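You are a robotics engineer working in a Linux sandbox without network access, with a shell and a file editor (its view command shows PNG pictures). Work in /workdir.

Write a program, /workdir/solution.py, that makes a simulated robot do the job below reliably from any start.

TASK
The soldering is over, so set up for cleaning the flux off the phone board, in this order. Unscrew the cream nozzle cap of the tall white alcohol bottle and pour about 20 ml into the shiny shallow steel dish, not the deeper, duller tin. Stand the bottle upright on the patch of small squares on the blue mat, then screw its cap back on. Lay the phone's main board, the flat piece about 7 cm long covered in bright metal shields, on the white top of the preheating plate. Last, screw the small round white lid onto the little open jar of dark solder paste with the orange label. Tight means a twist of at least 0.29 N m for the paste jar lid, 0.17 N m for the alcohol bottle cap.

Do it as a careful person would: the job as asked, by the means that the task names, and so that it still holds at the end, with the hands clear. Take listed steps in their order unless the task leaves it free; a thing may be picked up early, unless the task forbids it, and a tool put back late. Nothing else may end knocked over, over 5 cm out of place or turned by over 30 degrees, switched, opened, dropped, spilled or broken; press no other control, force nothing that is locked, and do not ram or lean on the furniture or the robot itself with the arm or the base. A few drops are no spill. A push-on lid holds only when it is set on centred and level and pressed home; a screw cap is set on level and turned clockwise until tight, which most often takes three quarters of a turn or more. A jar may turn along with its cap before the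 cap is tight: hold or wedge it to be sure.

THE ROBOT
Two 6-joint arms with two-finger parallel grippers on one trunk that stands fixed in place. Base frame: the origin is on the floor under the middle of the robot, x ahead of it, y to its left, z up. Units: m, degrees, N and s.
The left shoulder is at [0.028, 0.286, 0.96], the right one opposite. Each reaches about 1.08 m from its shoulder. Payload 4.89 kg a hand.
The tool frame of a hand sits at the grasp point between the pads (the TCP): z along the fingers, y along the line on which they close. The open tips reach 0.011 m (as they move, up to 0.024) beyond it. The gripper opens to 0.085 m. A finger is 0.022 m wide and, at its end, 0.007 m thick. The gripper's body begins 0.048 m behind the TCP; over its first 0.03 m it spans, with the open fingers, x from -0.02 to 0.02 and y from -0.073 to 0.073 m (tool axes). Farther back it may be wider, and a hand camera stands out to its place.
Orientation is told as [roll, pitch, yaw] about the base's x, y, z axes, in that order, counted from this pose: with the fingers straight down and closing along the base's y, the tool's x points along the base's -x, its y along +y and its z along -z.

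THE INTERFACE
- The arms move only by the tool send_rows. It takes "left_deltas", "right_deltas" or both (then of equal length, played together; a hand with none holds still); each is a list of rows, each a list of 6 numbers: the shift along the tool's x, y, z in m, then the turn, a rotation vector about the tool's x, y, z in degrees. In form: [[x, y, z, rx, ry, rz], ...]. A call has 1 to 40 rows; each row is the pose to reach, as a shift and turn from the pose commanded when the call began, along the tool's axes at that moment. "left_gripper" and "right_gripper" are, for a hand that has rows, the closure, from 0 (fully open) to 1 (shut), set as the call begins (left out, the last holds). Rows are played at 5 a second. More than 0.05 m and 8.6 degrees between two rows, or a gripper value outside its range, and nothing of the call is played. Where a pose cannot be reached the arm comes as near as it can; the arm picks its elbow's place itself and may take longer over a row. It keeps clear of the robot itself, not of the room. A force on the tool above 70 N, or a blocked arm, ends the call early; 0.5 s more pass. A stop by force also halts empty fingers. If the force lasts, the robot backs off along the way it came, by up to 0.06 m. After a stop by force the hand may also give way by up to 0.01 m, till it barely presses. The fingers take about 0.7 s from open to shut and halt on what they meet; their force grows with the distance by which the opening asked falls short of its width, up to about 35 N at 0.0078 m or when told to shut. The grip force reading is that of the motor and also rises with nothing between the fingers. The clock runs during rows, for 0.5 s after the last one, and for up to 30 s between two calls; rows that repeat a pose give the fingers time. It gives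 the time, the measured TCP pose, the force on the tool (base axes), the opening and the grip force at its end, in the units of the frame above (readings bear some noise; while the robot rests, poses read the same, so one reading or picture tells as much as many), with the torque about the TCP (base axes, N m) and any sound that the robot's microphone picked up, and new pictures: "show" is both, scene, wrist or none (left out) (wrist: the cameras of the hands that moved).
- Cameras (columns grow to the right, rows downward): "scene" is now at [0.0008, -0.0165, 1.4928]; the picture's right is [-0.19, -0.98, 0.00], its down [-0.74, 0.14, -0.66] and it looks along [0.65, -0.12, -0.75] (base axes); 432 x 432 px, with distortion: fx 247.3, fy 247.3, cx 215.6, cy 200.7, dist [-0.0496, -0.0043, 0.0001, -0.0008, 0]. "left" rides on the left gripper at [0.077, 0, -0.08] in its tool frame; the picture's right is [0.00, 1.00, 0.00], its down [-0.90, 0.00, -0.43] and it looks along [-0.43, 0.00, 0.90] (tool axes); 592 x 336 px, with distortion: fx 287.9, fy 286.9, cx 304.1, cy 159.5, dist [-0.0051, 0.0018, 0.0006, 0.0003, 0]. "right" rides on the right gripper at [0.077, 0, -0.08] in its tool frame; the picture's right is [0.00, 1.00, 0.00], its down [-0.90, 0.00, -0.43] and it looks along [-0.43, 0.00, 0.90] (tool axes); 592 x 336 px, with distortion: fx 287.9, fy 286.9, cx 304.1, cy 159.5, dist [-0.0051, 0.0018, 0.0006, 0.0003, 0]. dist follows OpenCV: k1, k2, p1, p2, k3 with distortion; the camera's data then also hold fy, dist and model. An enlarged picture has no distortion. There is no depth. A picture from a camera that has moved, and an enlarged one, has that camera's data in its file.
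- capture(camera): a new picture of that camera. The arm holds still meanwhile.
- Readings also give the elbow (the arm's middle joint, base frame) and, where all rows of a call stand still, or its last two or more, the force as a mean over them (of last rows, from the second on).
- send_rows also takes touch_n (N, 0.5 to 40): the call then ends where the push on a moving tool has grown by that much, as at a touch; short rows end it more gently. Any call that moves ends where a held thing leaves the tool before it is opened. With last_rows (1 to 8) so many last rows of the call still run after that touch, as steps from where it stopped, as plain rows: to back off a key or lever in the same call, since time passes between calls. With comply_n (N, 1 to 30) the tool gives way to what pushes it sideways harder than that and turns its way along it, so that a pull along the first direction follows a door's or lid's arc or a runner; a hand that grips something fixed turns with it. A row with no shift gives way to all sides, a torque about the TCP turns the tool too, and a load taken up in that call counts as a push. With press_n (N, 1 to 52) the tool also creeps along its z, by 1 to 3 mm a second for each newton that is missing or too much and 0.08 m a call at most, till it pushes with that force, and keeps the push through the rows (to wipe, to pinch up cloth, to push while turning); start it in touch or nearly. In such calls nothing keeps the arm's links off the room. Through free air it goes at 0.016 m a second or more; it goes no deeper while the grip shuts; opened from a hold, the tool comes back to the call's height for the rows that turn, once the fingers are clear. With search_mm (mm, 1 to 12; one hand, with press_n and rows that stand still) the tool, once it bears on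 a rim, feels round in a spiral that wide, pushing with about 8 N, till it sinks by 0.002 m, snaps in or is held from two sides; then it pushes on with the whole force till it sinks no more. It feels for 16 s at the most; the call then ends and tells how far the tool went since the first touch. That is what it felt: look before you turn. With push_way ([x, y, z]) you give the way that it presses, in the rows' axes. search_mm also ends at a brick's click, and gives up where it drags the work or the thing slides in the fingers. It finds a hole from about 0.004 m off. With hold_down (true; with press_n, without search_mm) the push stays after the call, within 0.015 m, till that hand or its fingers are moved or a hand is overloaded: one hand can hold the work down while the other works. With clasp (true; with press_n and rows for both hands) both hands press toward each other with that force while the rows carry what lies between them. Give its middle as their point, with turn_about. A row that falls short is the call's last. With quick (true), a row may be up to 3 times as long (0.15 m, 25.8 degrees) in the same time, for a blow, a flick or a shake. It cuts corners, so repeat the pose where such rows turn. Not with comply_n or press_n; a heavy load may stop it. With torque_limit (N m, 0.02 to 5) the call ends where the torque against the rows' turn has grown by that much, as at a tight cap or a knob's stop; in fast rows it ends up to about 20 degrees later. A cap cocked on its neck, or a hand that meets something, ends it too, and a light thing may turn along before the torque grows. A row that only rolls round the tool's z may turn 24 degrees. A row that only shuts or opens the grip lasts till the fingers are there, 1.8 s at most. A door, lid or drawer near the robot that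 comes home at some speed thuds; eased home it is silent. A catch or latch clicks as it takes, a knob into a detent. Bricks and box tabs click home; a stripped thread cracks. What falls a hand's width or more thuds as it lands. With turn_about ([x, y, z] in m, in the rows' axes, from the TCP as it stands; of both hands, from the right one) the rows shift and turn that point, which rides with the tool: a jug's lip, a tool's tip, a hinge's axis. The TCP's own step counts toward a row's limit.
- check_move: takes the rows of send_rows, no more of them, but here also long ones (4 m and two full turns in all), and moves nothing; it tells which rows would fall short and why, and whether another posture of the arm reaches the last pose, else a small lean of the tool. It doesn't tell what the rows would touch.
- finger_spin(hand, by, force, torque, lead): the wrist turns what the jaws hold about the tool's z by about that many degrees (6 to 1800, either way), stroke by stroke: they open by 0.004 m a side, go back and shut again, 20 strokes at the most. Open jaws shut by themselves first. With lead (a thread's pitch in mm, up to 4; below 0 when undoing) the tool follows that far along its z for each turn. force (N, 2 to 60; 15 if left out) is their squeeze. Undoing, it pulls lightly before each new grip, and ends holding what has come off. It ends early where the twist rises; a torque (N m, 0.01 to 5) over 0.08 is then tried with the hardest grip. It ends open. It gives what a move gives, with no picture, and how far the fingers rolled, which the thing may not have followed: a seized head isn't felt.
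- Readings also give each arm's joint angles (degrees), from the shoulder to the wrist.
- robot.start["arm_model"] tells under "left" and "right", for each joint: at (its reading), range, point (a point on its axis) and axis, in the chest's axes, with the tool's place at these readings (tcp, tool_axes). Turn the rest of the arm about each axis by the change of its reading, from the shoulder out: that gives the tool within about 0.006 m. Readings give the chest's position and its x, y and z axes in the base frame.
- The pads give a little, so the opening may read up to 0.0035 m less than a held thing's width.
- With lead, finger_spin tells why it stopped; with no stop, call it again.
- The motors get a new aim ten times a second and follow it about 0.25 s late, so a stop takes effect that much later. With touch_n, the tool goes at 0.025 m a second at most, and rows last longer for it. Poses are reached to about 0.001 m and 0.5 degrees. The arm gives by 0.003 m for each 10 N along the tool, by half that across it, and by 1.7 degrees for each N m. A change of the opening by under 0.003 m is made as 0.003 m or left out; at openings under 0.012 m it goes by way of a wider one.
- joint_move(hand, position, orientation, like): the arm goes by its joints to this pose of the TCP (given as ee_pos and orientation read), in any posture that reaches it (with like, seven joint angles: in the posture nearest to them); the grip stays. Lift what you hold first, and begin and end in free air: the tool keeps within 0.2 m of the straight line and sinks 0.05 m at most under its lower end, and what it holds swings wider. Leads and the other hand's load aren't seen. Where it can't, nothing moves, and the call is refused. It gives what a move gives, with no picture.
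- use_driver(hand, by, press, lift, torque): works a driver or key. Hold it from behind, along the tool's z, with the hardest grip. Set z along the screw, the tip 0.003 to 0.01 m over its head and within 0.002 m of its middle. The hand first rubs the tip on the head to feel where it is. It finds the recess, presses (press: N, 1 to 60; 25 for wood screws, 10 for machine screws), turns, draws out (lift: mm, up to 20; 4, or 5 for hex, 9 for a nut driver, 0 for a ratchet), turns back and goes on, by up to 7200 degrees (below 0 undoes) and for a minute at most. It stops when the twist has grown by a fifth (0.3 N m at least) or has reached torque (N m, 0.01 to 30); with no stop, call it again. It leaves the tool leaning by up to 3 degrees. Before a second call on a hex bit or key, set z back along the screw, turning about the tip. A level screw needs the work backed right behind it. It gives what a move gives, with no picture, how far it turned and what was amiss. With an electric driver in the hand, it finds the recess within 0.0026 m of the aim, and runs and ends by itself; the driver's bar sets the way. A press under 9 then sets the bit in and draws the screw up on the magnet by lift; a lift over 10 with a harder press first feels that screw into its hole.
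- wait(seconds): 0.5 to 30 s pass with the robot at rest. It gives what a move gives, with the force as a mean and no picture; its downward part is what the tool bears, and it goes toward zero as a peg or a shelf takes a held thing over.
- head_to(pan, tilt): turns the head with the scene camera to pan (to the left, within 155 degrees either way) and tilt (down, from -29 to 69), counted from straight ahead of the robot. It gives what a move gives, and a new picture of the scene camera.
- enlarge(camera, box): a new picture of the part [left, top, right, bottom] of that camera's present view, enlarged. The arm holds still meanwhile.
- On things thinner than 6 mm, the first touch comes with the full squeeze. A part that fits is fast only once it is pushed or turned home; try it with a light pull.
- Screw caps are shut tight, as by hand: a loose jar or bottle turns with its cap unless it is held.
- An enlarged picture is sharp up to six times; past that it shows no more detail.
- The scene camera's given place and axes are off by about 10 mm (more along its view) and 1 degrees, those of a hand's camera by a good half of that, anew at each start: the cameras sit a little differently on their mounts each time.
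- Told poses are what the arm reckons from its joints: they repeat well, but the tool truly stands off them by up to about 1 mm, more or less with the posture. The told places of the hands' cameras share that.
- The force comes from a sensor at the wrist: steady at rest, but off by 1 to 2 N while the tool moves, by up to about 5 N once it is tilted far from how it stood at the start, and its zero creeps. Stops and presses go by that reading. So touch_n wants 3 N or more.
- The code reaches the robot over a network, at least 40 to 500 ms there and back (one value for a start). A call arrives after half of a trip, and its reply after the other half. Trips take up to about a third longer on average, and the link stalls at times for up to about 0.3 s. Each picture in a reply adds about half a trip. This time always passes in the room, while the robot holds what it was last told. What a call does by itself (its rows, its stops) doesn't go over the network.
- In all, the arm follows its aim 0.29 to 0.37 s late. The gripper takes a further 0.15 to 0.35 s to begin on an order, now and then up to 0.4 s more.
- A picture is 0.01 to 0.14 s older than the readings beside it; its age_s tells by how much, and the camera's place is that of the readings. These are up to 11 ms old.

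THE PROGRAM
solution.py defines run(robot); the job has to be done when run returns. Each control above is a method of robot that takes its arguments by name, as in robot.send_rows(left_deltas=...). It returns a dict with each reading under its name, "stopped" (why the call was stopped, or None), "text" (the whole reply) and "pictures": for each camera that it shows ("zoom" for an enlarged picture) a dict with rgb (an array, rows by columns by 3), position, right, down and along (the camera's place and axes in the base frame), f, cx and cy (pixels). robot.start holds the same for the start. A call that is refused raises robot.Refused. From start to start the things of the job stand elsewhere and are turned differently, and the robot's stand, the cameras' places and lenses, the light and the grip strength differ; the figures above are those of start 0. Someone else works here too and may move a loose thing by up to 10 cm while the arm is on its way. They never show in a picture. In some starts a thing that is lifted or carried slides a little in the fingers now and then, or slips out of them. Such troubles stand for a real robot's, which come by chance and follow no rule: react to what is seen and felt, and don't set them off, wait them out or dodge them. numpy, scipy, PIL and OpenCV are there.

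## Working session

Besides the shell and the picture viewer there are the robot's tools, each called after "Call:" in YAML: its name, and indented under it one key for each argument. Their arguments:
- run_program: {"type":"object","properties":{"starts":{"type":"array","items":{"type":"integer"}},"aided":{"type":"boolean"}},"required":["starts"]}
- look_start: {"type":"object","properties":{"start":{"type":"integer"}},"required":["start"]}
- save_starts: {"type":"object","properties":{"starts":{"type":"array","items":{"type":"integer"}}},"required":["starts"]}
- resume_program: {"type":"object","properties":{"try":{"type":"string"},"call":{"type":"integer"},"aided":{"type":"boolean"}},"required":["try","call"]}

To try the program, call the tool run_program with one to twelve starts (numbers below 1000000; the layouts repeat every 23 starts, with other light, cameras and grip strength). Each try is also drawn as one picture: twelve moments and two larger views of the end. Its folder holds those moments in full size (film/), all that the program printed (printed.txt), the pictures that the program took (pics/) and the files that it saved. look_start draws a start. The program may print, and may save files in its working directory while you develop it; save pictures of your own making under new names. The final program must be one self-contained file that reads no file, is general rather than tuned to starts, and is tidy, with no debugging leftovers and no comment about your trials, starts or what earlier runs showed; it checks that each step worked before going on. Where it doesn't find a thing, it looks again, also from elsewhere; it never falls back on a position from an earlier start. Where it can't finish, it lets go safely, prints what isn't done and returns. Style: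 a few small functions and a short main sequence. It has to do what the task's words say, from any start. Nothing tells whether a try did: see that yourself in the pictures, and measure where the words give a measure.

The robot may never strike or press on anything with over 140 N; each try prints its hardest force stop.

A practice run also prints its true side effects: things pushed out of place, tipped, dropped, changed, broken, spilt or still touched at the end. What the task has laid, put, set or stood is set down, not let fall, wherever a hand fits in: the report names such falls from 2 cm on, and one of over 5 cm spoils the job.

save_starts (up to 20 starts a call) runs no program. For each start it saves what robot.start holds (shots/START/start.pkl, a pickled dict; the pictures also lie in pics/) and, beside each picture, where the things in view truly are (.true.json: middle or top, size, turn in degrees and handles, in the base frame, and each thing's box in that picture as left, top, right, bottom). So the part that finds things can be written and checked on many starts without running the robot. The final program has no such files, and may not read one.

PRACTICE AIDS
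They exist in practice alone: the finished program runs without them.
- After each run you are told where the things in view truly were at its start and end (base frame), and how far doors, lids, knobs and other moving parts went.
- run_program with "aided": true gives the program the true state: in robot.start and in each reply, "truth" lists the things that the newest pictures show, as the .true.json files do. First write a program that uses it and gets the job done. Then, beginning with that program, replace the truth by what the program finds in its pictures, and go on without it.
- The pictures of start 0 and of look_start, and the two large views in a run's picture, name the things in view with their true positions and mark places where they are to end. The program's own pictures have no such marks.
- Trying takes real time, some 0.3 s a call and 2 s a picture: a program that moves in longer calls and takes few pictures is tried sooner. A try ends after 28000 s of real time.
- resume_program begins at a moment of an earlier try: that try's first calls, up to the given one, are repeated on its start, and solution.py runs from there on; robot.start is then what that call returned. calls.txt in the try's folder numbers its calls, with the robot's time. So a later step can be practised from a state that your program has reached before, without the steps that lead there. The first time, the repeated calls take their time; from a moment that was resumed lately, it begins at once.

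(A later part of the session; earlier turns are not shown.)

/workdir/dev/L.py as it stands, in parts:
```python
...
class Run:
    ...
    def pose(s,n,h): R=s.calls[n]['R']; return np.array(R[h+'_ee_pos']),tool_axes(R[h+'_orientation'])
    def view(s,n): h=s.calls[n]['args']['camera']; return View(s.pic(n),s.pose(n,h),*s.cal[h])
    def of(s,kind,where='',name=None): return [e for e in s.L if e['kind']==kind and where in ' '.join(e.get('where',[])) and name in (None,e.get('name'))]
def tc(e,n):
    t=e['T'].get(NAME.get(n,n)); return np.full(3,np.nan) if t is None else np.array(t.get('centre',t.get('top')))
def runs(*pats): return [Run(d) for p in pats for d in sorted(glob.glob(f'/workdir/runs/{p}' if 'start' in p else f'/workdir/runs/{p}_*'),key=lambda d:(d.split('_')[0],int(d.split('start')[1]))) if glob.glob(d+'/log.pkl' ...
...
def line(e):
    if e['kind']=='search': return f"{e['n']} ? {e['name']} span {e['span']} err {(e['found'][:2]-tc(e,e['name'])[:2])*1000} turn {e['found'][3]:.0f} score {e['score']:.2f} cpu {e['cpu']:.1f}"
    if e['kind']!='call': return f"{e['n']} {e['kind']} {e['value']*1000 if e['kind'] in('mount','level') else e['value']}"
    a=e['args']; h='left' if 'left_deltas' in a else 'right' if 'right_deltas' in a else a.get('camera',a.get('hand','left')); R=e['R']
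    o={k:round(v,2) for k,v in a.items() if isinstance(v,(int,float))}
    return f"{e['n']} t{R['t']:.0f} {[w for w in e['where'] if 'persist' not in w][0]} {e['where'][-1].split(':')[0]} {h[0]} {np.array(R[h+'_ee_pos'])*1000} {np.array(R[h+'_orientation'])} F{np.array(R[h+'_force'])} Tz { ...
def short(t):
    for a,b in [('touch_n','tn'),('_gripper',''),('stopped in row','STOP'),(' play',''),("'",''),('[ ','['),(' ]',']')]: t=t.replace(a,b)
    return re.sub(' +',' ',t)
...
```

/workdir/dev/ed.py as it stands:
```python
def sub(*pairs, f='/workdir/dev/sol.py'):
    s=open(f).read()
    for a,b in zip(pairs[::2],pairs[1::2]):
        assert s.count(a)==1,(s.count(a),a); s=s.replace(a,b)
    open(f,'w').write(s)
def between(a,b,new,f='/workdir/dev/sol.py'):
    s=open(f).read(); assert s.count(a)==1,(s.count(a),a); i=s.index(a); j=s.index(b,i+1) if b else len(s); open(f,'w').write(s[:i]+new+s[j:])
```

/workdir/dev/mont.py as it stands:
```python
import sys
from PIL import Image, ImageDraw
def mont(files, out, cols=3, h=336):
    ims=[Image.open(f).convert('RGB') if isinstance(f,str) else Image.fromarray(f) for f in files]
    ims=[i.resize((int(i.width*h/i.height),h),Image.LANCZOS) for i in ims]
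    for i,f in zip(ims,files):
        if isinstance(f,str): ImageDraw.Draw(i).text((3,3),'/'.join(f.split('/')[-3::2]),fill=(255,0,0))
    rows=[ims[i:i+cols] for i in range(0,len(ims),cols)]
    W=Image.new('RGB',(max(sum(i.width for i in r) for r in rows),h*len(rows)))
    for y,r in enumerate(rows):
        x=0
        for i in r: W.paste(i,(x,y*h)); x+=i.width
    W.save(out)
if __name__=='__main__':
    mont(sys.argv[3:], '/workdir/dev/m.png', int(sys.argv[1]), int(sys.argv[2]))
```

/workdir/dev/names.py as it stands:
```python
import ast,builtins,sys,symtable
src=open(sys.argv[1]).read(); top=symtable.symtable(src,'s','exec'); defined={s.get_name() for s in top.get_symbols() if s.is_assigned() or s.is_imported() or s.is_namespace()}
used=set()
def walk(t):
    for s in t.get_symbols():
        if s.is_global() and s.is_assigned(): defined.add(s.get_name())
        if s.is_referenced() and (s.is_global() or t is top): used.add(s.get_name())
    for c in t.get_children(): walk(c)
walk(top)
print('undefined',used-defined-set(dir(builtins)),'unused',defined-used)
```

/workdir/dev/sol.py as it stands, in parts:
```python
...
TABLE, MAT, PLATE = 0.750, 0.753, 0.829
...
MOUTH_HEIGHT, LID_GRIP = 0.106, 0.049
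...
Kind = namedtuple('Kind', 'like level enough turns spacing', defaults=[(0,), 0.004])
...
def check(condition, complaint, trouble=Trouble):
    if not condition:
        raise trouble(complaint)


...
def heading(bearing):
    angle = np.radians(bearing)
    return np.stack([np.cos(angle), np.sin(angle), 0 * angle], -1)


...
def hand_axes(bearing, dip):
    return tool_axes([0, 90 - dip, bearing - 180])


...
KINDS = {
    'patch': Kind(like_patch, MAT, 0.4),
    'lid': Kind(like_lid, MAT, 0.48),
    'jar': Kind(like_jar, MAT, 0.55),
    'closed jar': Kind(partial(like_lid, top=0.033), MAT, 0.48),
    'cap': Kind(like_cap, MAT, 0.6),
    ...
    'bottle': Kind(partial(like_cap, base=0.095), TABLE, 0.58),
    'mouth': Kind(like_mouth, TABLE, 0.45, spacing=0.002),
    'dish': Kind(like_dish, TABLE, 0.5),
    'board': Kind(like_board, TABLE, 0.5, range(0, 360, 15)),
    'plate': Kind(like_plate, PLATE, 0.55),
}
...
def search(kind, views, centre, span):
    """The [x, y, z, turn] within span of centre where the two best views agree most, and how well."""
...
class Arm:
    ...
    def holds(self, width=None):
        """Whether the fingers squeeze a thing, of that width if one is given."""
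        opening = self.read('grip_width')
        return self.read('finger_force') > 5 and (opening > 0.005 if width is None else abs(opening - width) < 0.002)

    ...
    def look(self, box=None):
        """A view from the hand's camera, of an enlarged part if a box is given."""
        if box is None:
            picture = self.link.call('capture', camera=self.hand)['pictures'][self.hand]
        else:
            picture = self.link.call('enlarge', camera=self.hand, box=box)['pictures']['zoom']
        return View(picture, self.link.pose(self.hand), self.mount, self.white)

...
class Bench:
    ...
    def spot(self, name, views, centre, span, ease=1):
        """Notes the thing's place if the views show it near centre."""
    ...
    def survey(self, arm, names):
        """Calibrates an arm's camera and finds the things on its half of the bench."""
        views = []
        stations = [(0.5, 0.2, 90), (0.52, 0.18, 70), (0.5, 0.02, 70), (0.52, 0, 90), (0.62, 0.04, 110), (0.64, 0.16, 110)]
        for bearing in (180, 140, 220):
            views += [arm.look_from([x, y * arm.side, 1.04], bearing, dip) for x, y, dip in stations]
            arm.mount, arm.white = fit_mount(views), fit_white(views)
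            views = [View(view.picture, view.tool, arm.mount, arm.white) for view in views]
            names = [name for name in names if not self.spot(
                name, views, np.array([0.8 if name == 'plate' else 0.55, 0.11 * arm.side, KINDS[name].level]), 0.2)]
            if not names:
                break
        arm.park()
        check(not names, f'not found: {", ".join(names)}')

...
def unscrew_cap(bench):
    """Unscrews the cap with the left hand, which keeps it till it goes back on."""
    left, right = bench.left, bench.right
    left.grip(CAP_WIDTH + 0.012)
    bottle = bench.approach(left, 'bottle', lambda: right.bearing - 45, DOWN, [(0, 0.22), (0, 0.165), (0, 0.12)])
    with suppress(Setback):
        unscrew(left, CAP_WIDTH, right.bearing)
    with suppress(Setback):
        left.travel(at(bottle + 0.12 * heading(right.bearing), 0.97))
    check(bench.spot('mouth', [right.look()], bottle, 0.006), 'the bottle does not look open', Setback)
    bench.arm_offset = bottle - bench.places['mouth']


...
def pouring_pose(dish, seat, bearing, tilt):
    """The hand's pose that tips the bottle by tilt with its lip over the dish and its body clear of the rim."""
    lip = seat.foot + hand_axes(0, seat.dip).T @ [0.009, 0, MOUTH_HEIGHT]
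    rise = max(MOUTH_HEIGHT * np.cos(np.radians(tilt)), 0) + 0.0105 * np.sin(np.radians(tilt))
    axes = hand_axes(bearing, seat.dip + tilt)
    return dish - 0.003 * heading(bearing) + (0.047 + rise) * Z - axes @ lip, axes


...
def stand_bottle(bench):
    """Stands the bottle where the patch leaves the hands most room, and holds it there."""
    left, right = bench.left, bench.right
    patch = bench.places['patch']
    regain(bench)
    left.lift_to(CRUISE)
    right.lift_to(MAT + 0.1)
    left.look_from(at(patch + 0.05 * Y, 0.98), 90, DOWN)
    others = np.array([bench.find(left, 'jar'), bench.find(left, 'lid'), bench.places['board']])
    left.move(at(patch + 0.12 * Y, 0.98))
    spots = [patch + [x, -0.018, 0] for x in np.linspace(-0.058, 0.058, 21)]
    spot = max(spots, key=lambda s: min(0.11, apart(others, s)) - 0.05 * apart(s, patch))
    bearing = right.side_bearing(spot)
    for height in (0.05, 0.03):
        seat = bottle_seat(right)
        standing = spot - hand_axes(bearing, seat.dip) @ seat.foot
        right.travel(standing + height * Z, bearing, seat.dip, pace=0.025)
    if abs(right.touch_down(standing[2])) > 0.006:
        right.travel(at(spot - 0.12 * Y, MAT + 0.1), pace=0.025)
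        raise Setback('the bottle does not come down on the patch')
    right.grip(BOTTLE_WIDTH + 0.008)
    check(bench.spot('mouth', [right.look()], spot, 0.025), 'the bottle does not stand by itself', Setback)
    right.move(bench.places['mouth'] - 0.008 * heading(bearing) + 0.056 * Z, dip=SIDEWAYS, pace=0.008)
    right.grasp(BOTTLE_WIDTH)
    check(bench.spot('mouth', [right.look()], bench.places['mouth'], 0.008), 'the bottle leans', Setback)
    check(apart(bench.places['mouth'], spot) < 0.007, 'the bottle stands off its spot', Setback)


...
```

```bash
cd /workdir/dev && python - <<'E'
from L import *
for r in runs('038_start148','038_start153','038_start142'):
    print(r.id)
    for e in r.L:
        if e['kind']=='seat':
            P,A=r.pose(e['n'],'right'); U=hand_axes(0,e['value'][0])
            print('  ',e['n'],'seat',e['value'][0]-24,U@e['value'][1]*1000,'true c',U@A.T@(tc(e,'bottle')-P)*1000,e['T']['alcohol bottle']['tilt'],'w',e['R']['right_grip_width'])
        elif e['kind']=='search' and 'stand_bottle' in ' '.join(e['where']) and e['name']=='mouth': print('  ',short(line(e)),(e['found'][:2]-e['centre'][:2])*1000)
E
```

```text
038_start148
   98 seat 4 [ -7.4  -0.3 -77. ] true c [  1.7  -0.1 -24.5] 13 w 0.0376
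   103 seat 4 [ -7.4  -0.5 -76. ] true c [  1.6  -0.2 -24.3] 10 w 0.0376
   157 seat 12 [ -6.8  -0.7 -77. ] true c [ -2.    0.4 -25.2] 12 w 0.0376
   161 seat 12 [ -7.   -0.5 -77. ] true c [ -2.6   0.4 -25.6] 4 w 0.0376
   168 ? mouth span 0.025 err [0.1 0.4] turn 0 score 0.88 cpu 0.0 [-0.2  7.9]
   171 ? mouth span 0.008 err [0.8 -0.7] turn 0 score 0.90 cpu 0.0 [ 0.7 -0.1]
   179 seat 0 [  8.1  -0.6 -56. ] true c [ 8.8  0.1 -3.5] 0 w 0.038
   183 seat 0 [  8.1  -0.6 -56. ] true c [ 8.6 -0.4 -3.4] 0 w 0.038
   190 ? mouth span 0.025 err [-0.3 -9.3] turn 0 score 0.28 cpu 0.0 [-0.6 -8.8]
   196 ? mouth span 0.012 err [-0.8 -0.6] turn 0 score 0.57 cpu 0.0 [-0.5  7.8]
   198 ? mouth span 0.008 err [-0.3 -0.4] turn 0 score 0.75 cpu 0.0 [0.5 0.2]
   200 ? mouth span 0.008 err [0.2 -0.4] turn 0 score 0.88 cpu 0.0 [ 0.4 -0.1]
   210 seat 0 [  7.1  -0.9 -55. ] true c [ 7.9  0.3 -2.3] 0 w 0.038
   214 seat 0 [  7.1  -0.8 -55. ] true c [ 8.2  0.2 -2.4] 0 w 0.038
   221 ? mouth span 0.025 err [0.7 0.1] turn 0 score 0.88 cpu 0.0 [0.3 0.6]
   224 ? mouth span 0.008 err [1.1 0.2] turn 0 score 0.88 cpu 0.0 [0.5 0. ]
038_start153
   84 seat 0 [  6.4   0.5 -56. ] true c [ 6.6 -0.4 -2.6] 0 w 0.0388
   89 seat 0 [  6.4   0.5 -56. ] true c [ 6.3 -0.2 -3.3] 0 w 0.0388
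   139 seat 0 [  6.4   0.3 -56. ] true c [ 7.3  0.5 -3.2] 0 w 0.0388
   143 seat 0 [  6.4   0.4 -56. ] true c [ 6.2 -0.2 -3.5] 0 w 0.0388
   150 ? mouth span 0.025 err [0.4 -9.6] turn 0 score 0.35 cpu 0.0 [ 1.6 -8.7]
   156 ? mouth span 0.012 err [0.3 -1.] turn 0 score 0.63 cpu 0.0 [0.3 5.8]
   158 ? mouth span 0.008 err [-0.6 -0.8] turn 0 score 0.69 cpu 0.0 [-0.9  0.2]
   160 ? mouth span 0.008 err [-1. -0.7] turn 0 score 0.96 cpu 0.0 [-0.4  0.2]
   170 seat 0 [  9.1   0.4 -57. ] true c [ 8.9 -0.1 -4. ] 0 w 0.0388
   174 seat 0 [  9.    0.4 -57. ] true c [ 8.7  0.2 -4. ] 0 w 0.0388
   181 ? mouth span 0.025 err [-0.6 -0.7] turn 0 score 0.95 cpu 0.0 [-0.4 -0.8]
   184 ? mouth span 0.008 err [0. -0.2] turn 0 score 0.95 cpu 0.0 [-0.4  0.4]
038_start142
   84 seat 0 [  3.2   0.2 -66. ] true c [  6.3   0.4 -13.6] 3 w 0.0381
   89 seat 4 [  3.8  -0.1 -68. ] true c [  3.3   0.3 -15.2] 4 w 0.0381
   137 seat 4 [  3.9  -0.1 -68. ] true c [  3.8  -0.2 -15.4] 0 w 0.0381
   141 seat 8 [  7.2  -0.  -70. ] true c [  3.2   0.5 -15.2] 0 w 0.0381
   148 ? mouth span 0.025 err [0.6 0.2] turn 0 score 0.97 cpu 0.0 [ 0.3 -8.3]
   151 ? mouth span 0.008 err [-0.2 0.6] turn 0 score 0.84 cpu 0.0 [0.2 0.4]
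   159 seat 0 [  7.    0.5 -55. ] true c [ 7.8  0.8 -2.6] 0 w 0.0381
   163 seat 0 [  7.    0.5 -55. ] true c [ 8.1 -0.1 -2.7] 0 w 0.0381
   170 ? mouth span 0.025 err [-0.5 -0.5] turn 0 score 0.86 cpu 0.0 [0.2 1. ]
   173 ? mouth span 0.008 err [-0.5 -0.2] turn 0 score 0.90 cpu 0.0 [0.  0.3]
```

```bash
cd /workdir/dev && python - <<'E'
from ed import *
sub("'mouth': Kind(like_mouth, TABLE, 0.45, spacing=0.002)","'mouth': Kind(like_mouth, TABLE, 0.45, spacing=0.0012)",
"rise = max(MOUTH_HEIGHT * np.cos(np.radians(tilt)), 0)","rise = max((MOUTH_HEIGHT + 0.018) * np.cos(np.radians(tilt)), 0)",
"return dish - 0.003 * heading(bearing) + (0.047 + rise) * Z","return dish + (0.047 + rise) * Z",
"for height in (0.05, 0.03):","for height in (0.065, 0.035):",
"""        stations = [(0.5, 0.2, 90), (0.52, 0.18, 70), (0.5, 0.02, 70), (0.52, 0, 90), (0.62, 0.04, 110), (0.64, 0.16, 110)]
""","""        stations = [(0.5, 0.2, 90), (0.52, 0.18, 70), (0.5, 0.02, 70),
                    (0.52, 0, 90), (0.62, 0.04, 110), (0.64, 0.16, 110)]
""")
E
cat > t8.py <<'E'
from L import *
import time
lo=[]
for r in runs('037','038'):
    for e in r.of('search','','mouth'):
        if 'bottle_foot' in ' '.join(e['where']): continue
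        f,s=search(KINDS['mouth'],[r.view(e['views'][0][0])],e['centre'],e['span'])
        lo.append((s,e['score'],np.linalg.norm((f[:2]-tc(e,'mouth')[:2]))*1000,r.id,e['n'],e['span']))
lo.sort()
for l in lo[:8]: print('%.2f was %.2f err %.1f %s %d %s'%l)
print(len(lo),max(l[2] for l in lo),[('%.2f'%l[0],'%.2f'%l[1]) for l in lo if l[1]<.6])
E
python t8.py
cat > t9.py <<'E'
from L import *
from collections import defaultdict
S=defaultdict(list)
for r in runs(*sys.argv[1:]):
    for e in r.of('search'):
        w=[x.split(':')[0] for x in e['where'] if 'persist' not in x]
        if 'bottle_foot' in w: continue
        S[(w[0],w[-2],e['name'],e['span'])].append((e['score'],np.linalg.norm((e['found'][:2]-tc(e,e['name'])[:2]))*1000,r.id[2:],e['n']))
for k,v in S.items():
    v.sort(); print(*k,'n',len(v),'thr',KINDS[k[2]].enough,'low',['%.2f(%.0f)'%a[:2] for a in v[:3]],v[0][2:], 'med %.2f'%np.median([a[0] for a in v]),'maxerr %.1f'%max(a[1] for a in v))
E
python t9.py 036 037 038
```

```text
0.15 was 0.13 err 18.1 037_start142 156 0.012
0.49 was 0.49 err 0.7 038_start156 80 0.006
0.53 was 0.53 err 0.5 037_start143 145 0.012
0.56 was 0.56 err 1.3 037_start142 156 0.13
0.57 was 0.57 err 1.0 038_start148 196 0.012
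0.57 was 0.57 err 1.9 037_start141 184 0.008
0.59 was 0.59 err 1.1 037_start142 159 0.012
0.60 was 0.60 err 1.5 037_start141 155 0.008
102 18.100485739338538 [('0.15', '0.13'), ('0.49', '0.49'), ('0.53', '0.53'), ('0.56', '0.56'), ('0.57', '0.57'), ('0.57', '0.57'), ('0.59', '0.59'), ('0.78', '0.33'), ('0.88', '0.28'), ('0.95', '0.21'), ('0.95', '0.35'), ('0.97', '0.31'), ('0.98', '0.30')]
look_round survey patch 0.2 n 36 thr 0.4 low ['0.74(2)', '0.78(4)', '0.80(3)'] ('7_start141', 20) med 0.83 maxerr 5.0
look_round survey lid 0.2 n 36 thr 0.48 low ['0.72(2)', '0.73(3)', '0.73(2)'] ('7_start138', 20) med 0.76 maxerr 6.2
look_round survey jar 0.2 n 36 thr 0.55 low ['0.74(2)', '0.77(2)', '0.78(1)'] ('6_start131', 20) med 0.86 maxerr 4.3
look_round survey bottle 0.2 n 36 thr 0.58 low ['0.85(2)', '0.90(1)', '0.90(1)'] ('7_start141', 39) med 0.93 maxerr 3.7
look_round survey dish 0.2 n 36 thr 0.5 low ['0.64(3)', '0.64(0)', '0.66(1)'] ('8_start155', 39) med 0.83 maxerr 3.8
look_round survey board 0.2 n 36 thr 0.5 low ['0.70(3)', '0.72(4)', '0.75(2)'] ('8_start149', 39) med 0.81 maxerr 5.5
look_round survey plate 0.2 n 36 thr 0.55 low ['0.56(12)', '0.58(4)', '0.59(12)'] ('6_start128', 39) med 0.72 maxerr 11.6
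take_bottle find bottle 0.012 n 36 thr 0.58 low ['0.79(1)', '0.80(3)', '0.82(3)'] ('7_start145', 44) med 0.85 maxerr 3.9
take_bottle arrives bottle 0.008 n 72 thr 0.58 low ['0.73(2)', '0.74(2)', '0.74(2)'] ('6_start129', 46) med 0.83 maxerr 2.8
unscrew_cap find bottle 0.012 n 36 thr 0.58 low ['0.86(1)', '0.88(1)', '0.89(0)'] ('8_start148', 54) med 0.92 maxerr 2.7
unscrew_cap arrives bottle 0.008 n 72 thr 0.58 low ['0.57(2)', '0.59(2)', '0.59(1)'] ('7_start129', 58) med 0.77 maxerr 2.8
unscrew_cap unscrew_cap mouth 0.006 n 36 thr 0.45 low ['0.49(1)', '0.57(1)', '0.63(1)'] ('8_start156', 80) med 0.75 maxerr 1.8
pour find dish 0.012 n 36 thr 0.5 low ['0.58(1)', '0.62(1)', '0.62(4)'] ('6_start130', 98) med 0.78 maxerr 5.4
pour pour dish 0.008 n 405 thr 0.5 low ['0.56(4)', '0.57(7)', '0.58(7)'] ('7_start144', 137) med 0.86 maxerr 6.9
stand_bottle find jar 0.012 n 44 thr 0.55 low ['0.76(1)', '0.77(2)', '0.79(3)'] ('6_start131', 131) med 0.86 maxerr 3.9
stand_bottle find lid 0.012 n 44 thr 0.48 low ['0.68(2)', '0.69(2)', '0.69(2)'] ('6_start129', 141) med 0.72 maxerr 3.7
stand_bottle stand_bottle mouth 0.025 n 44 thr 0.45 low ['0.21(46)', '0.28(9)', '0.30(7)'] ('7_start142', 151) med 0.92 maxerr 46.0
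stand_bottle stand_bottle mouth 0.008 n 38 thr 0.45 low ['0.79(0)', '0.82(0)', '0.84(0)'] ('7_start143', 171) med 0.93 maxerr 2.1
cap_bottle cap_bottle bottle 0.008 n 36 thr 0.58 low ['0.75(1)', '0.77(2)', '0.80(2)'] ('7_start129', 200) med 0.82 maxerr 3.6
lay_board find board 0.012 n 109 thr 0.5 low ['0.01(74)', '0.02(72)', '0.09(45)'] ('6_start131', 205) med 0.72 maxerr 73.7
lay_board arrives board 0.008 n 203 thr 0.5 low ['0.06(91)', '0.07(50)', '0.11(58)'] ('7_start157', 214) med 0.73 maxerr 90.9
lay_board lay_board board 0.035 n 37 thr 0.5 low ['0.17(230)', '0.75(0)', '0.77(1)'] ('6_start132', 274) med 0.82 maxerr 230.2
start_lid find lid 0.012 n 36 thr 0.48 low ['0.62(1)', '0.63(1)', '0.64(2)'] ('7_start138', 310) med 0.70 maxerr 2.8
start_lid arrives lid 0.008 n 72 thr 0.48 low ['0.46(0)', '0.46(0)', '0.47(1)'] ('6_start132', 331) med 0.58 maxerr 1.5
start_lid find jar 0.012 n 36 thr 0.55 low ['0.00(69)', '0.85(0)', '0.85(1)'] ('6_start127', 282) med 0.89 maxerr 68.8
start_lid arrives jar 0.008 n 35 thr 0.55 low ['0.69(0)', '0.72(0)', '0.75(1)'] ('6_start130', 267) med 0.89 maxerr 2.0
start_lid start_lid jar 0.012 n 35 thr 0.55 low ['0.00(4)', '0.00(5)', '0.00(5)'] ('6_start129', 322) med 0.00 maxerr 40.2
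close_jar close_jar closed jar 0.01 n 10 thr 0.48 low ['0.38(5)', '0.41(5)', '0.43(8)'] ('6_start130', 339) med 0.44 maxerr 7.7
start_lid find jar 0.13 n 1 thr 0.55 low ['0.24(116)'] ('6_start127', 282) med 0.24 maxerr 115.9
start_lid find jar 0.2 n 1 thr 0.55 low ['0.86(1)'] ('6_start127', 295) med 0.86 maxerr 1.1
close_jar find closed jar 0.012 n 5 thr 0.48 low ['0.25(7)', '0.26(121)', '0.27(118)'] ('6_start129', 357) med 0.27 maxerr 121.2
close_jar find closed jar 0.13 n 2 thr 0.48 low ['0.27(105)', '0.41(109)'] ('6_start129', 357) med 0.34 maxerr 109.3
close_jar arrives closed jar 0.008 n 3 thr 0.48 low ['0.32(115)', '0.32(116)', '0.32(114)'] ('6_start129', 374) med 0.32 maxerr 116.0
lay_board find board 0.13 n 6 thr 0.5 low ['0.51(3)', '0.57(1)', '0.70(1)'] ('6_start132', 217) med 0.72 maxerr 2.8
stand_jar stand_jar closed jar 0.01 n 24 thr 0.48 low ['0.62(1)', '0.64(1)', '0.65(1)'] ('7_start138', 406) med 0.74 maxerr 2.1
stand_bottle find mouth 0.012 n 7 thr 0.45 low ['0.13(17)', '0.53(1)', '0.57(1)'] ('7_start142', 156) med 0.59 maxerr 16.6
stand_bottle arrives mouth 0.008 n 12 thr 0.45 low ['0.57(2)', '0.60(2)', '0.69(1)'] ('7_start141', 184) med 0.78 maxerr 1.9
stand_bottle find mouth 0.13 n 1 thr 0.45 low ['0.56(1)'] ('7_start142', 156) med 0.56 maxerr 1.3
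stand_bottle fetch_cap fallen cap 0.2 n 1 thr 0.6 low ['0.86(14)'] ('7_start146', 164) med 0.86 maxerr 14.2
stand_bottle find fallen cap 0.012 n 2 thr 0.6 low ['0.78(14)', '0.91(12)'] ('7_start146', 168) med 0.85 maxerr 14.0
stand_bottle arrives fallen cap 0.008 n 2 thr 0.6 low ['0.68(12)', '0.91(11)'] ('7_start146', 170) med 0.80 maxerr 12.3
stand_bottle find cap 0.012 n 1 thr 0.6 low ['0.80(1)'] ('7_start146', 202) med 0.80 maxerr 0.9
stand_bottle arrives cap 0.008 n 1 thr 0.6 low ['0.80(0)'] ('7_start146', 204) med 0.80 maxerr 0.4
pour line_up dish 0.008 n 12 thr 0.5 low ['0.62(7)', '0.74(3)', '0.74(4)'] ('8_start158', 100) med 0.84 maxerr 6.8
pour gauge dish 0.008 n 217 thr 0.5 low ['0.60(6)', '0.60(4)', '0.61(4)'] ('8_start158', 109) med 0.84 maxerr 7.3
```

```bash
cd /workdir/dev && python - <<'E'
from ed import *
sub("""    check(bench.spot('mouth', [right.look()], bottle, 0.006), 'the bottle does not look open', Setback)
    bench.arm_offset = bottle - bench.places['mouth']
""","""    if bench.spot('mouth', [right.look()], bottle, 0.006):
        bench.arm_offset = bottle - bench.places['mouth']
    else:
        check(left.holds(), 'the cap is still on the bottle', Setback)
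""",
"'plate': Kind(like_plate, PLATE, 0.55)","'plate': Kind(like_plate, PLATE, 0.5)")
E
python names.py sol.py; cp sol.py sol_039.py; cp sol.py ../solution.py; ls ../runs | sed 's/.*start//' | sort -n | uniq | tail -3; ls ../shots 2>/dev/null | sort -n | tail -3
```

```text
undefined set() unused {'run'}
157
158
159
20
21
22
```

```bash
cd /workdir && cmp solution.py dev/sol.py && echo same && ls runs | tail -2
```

```text
same
038_start158
038_start159
```

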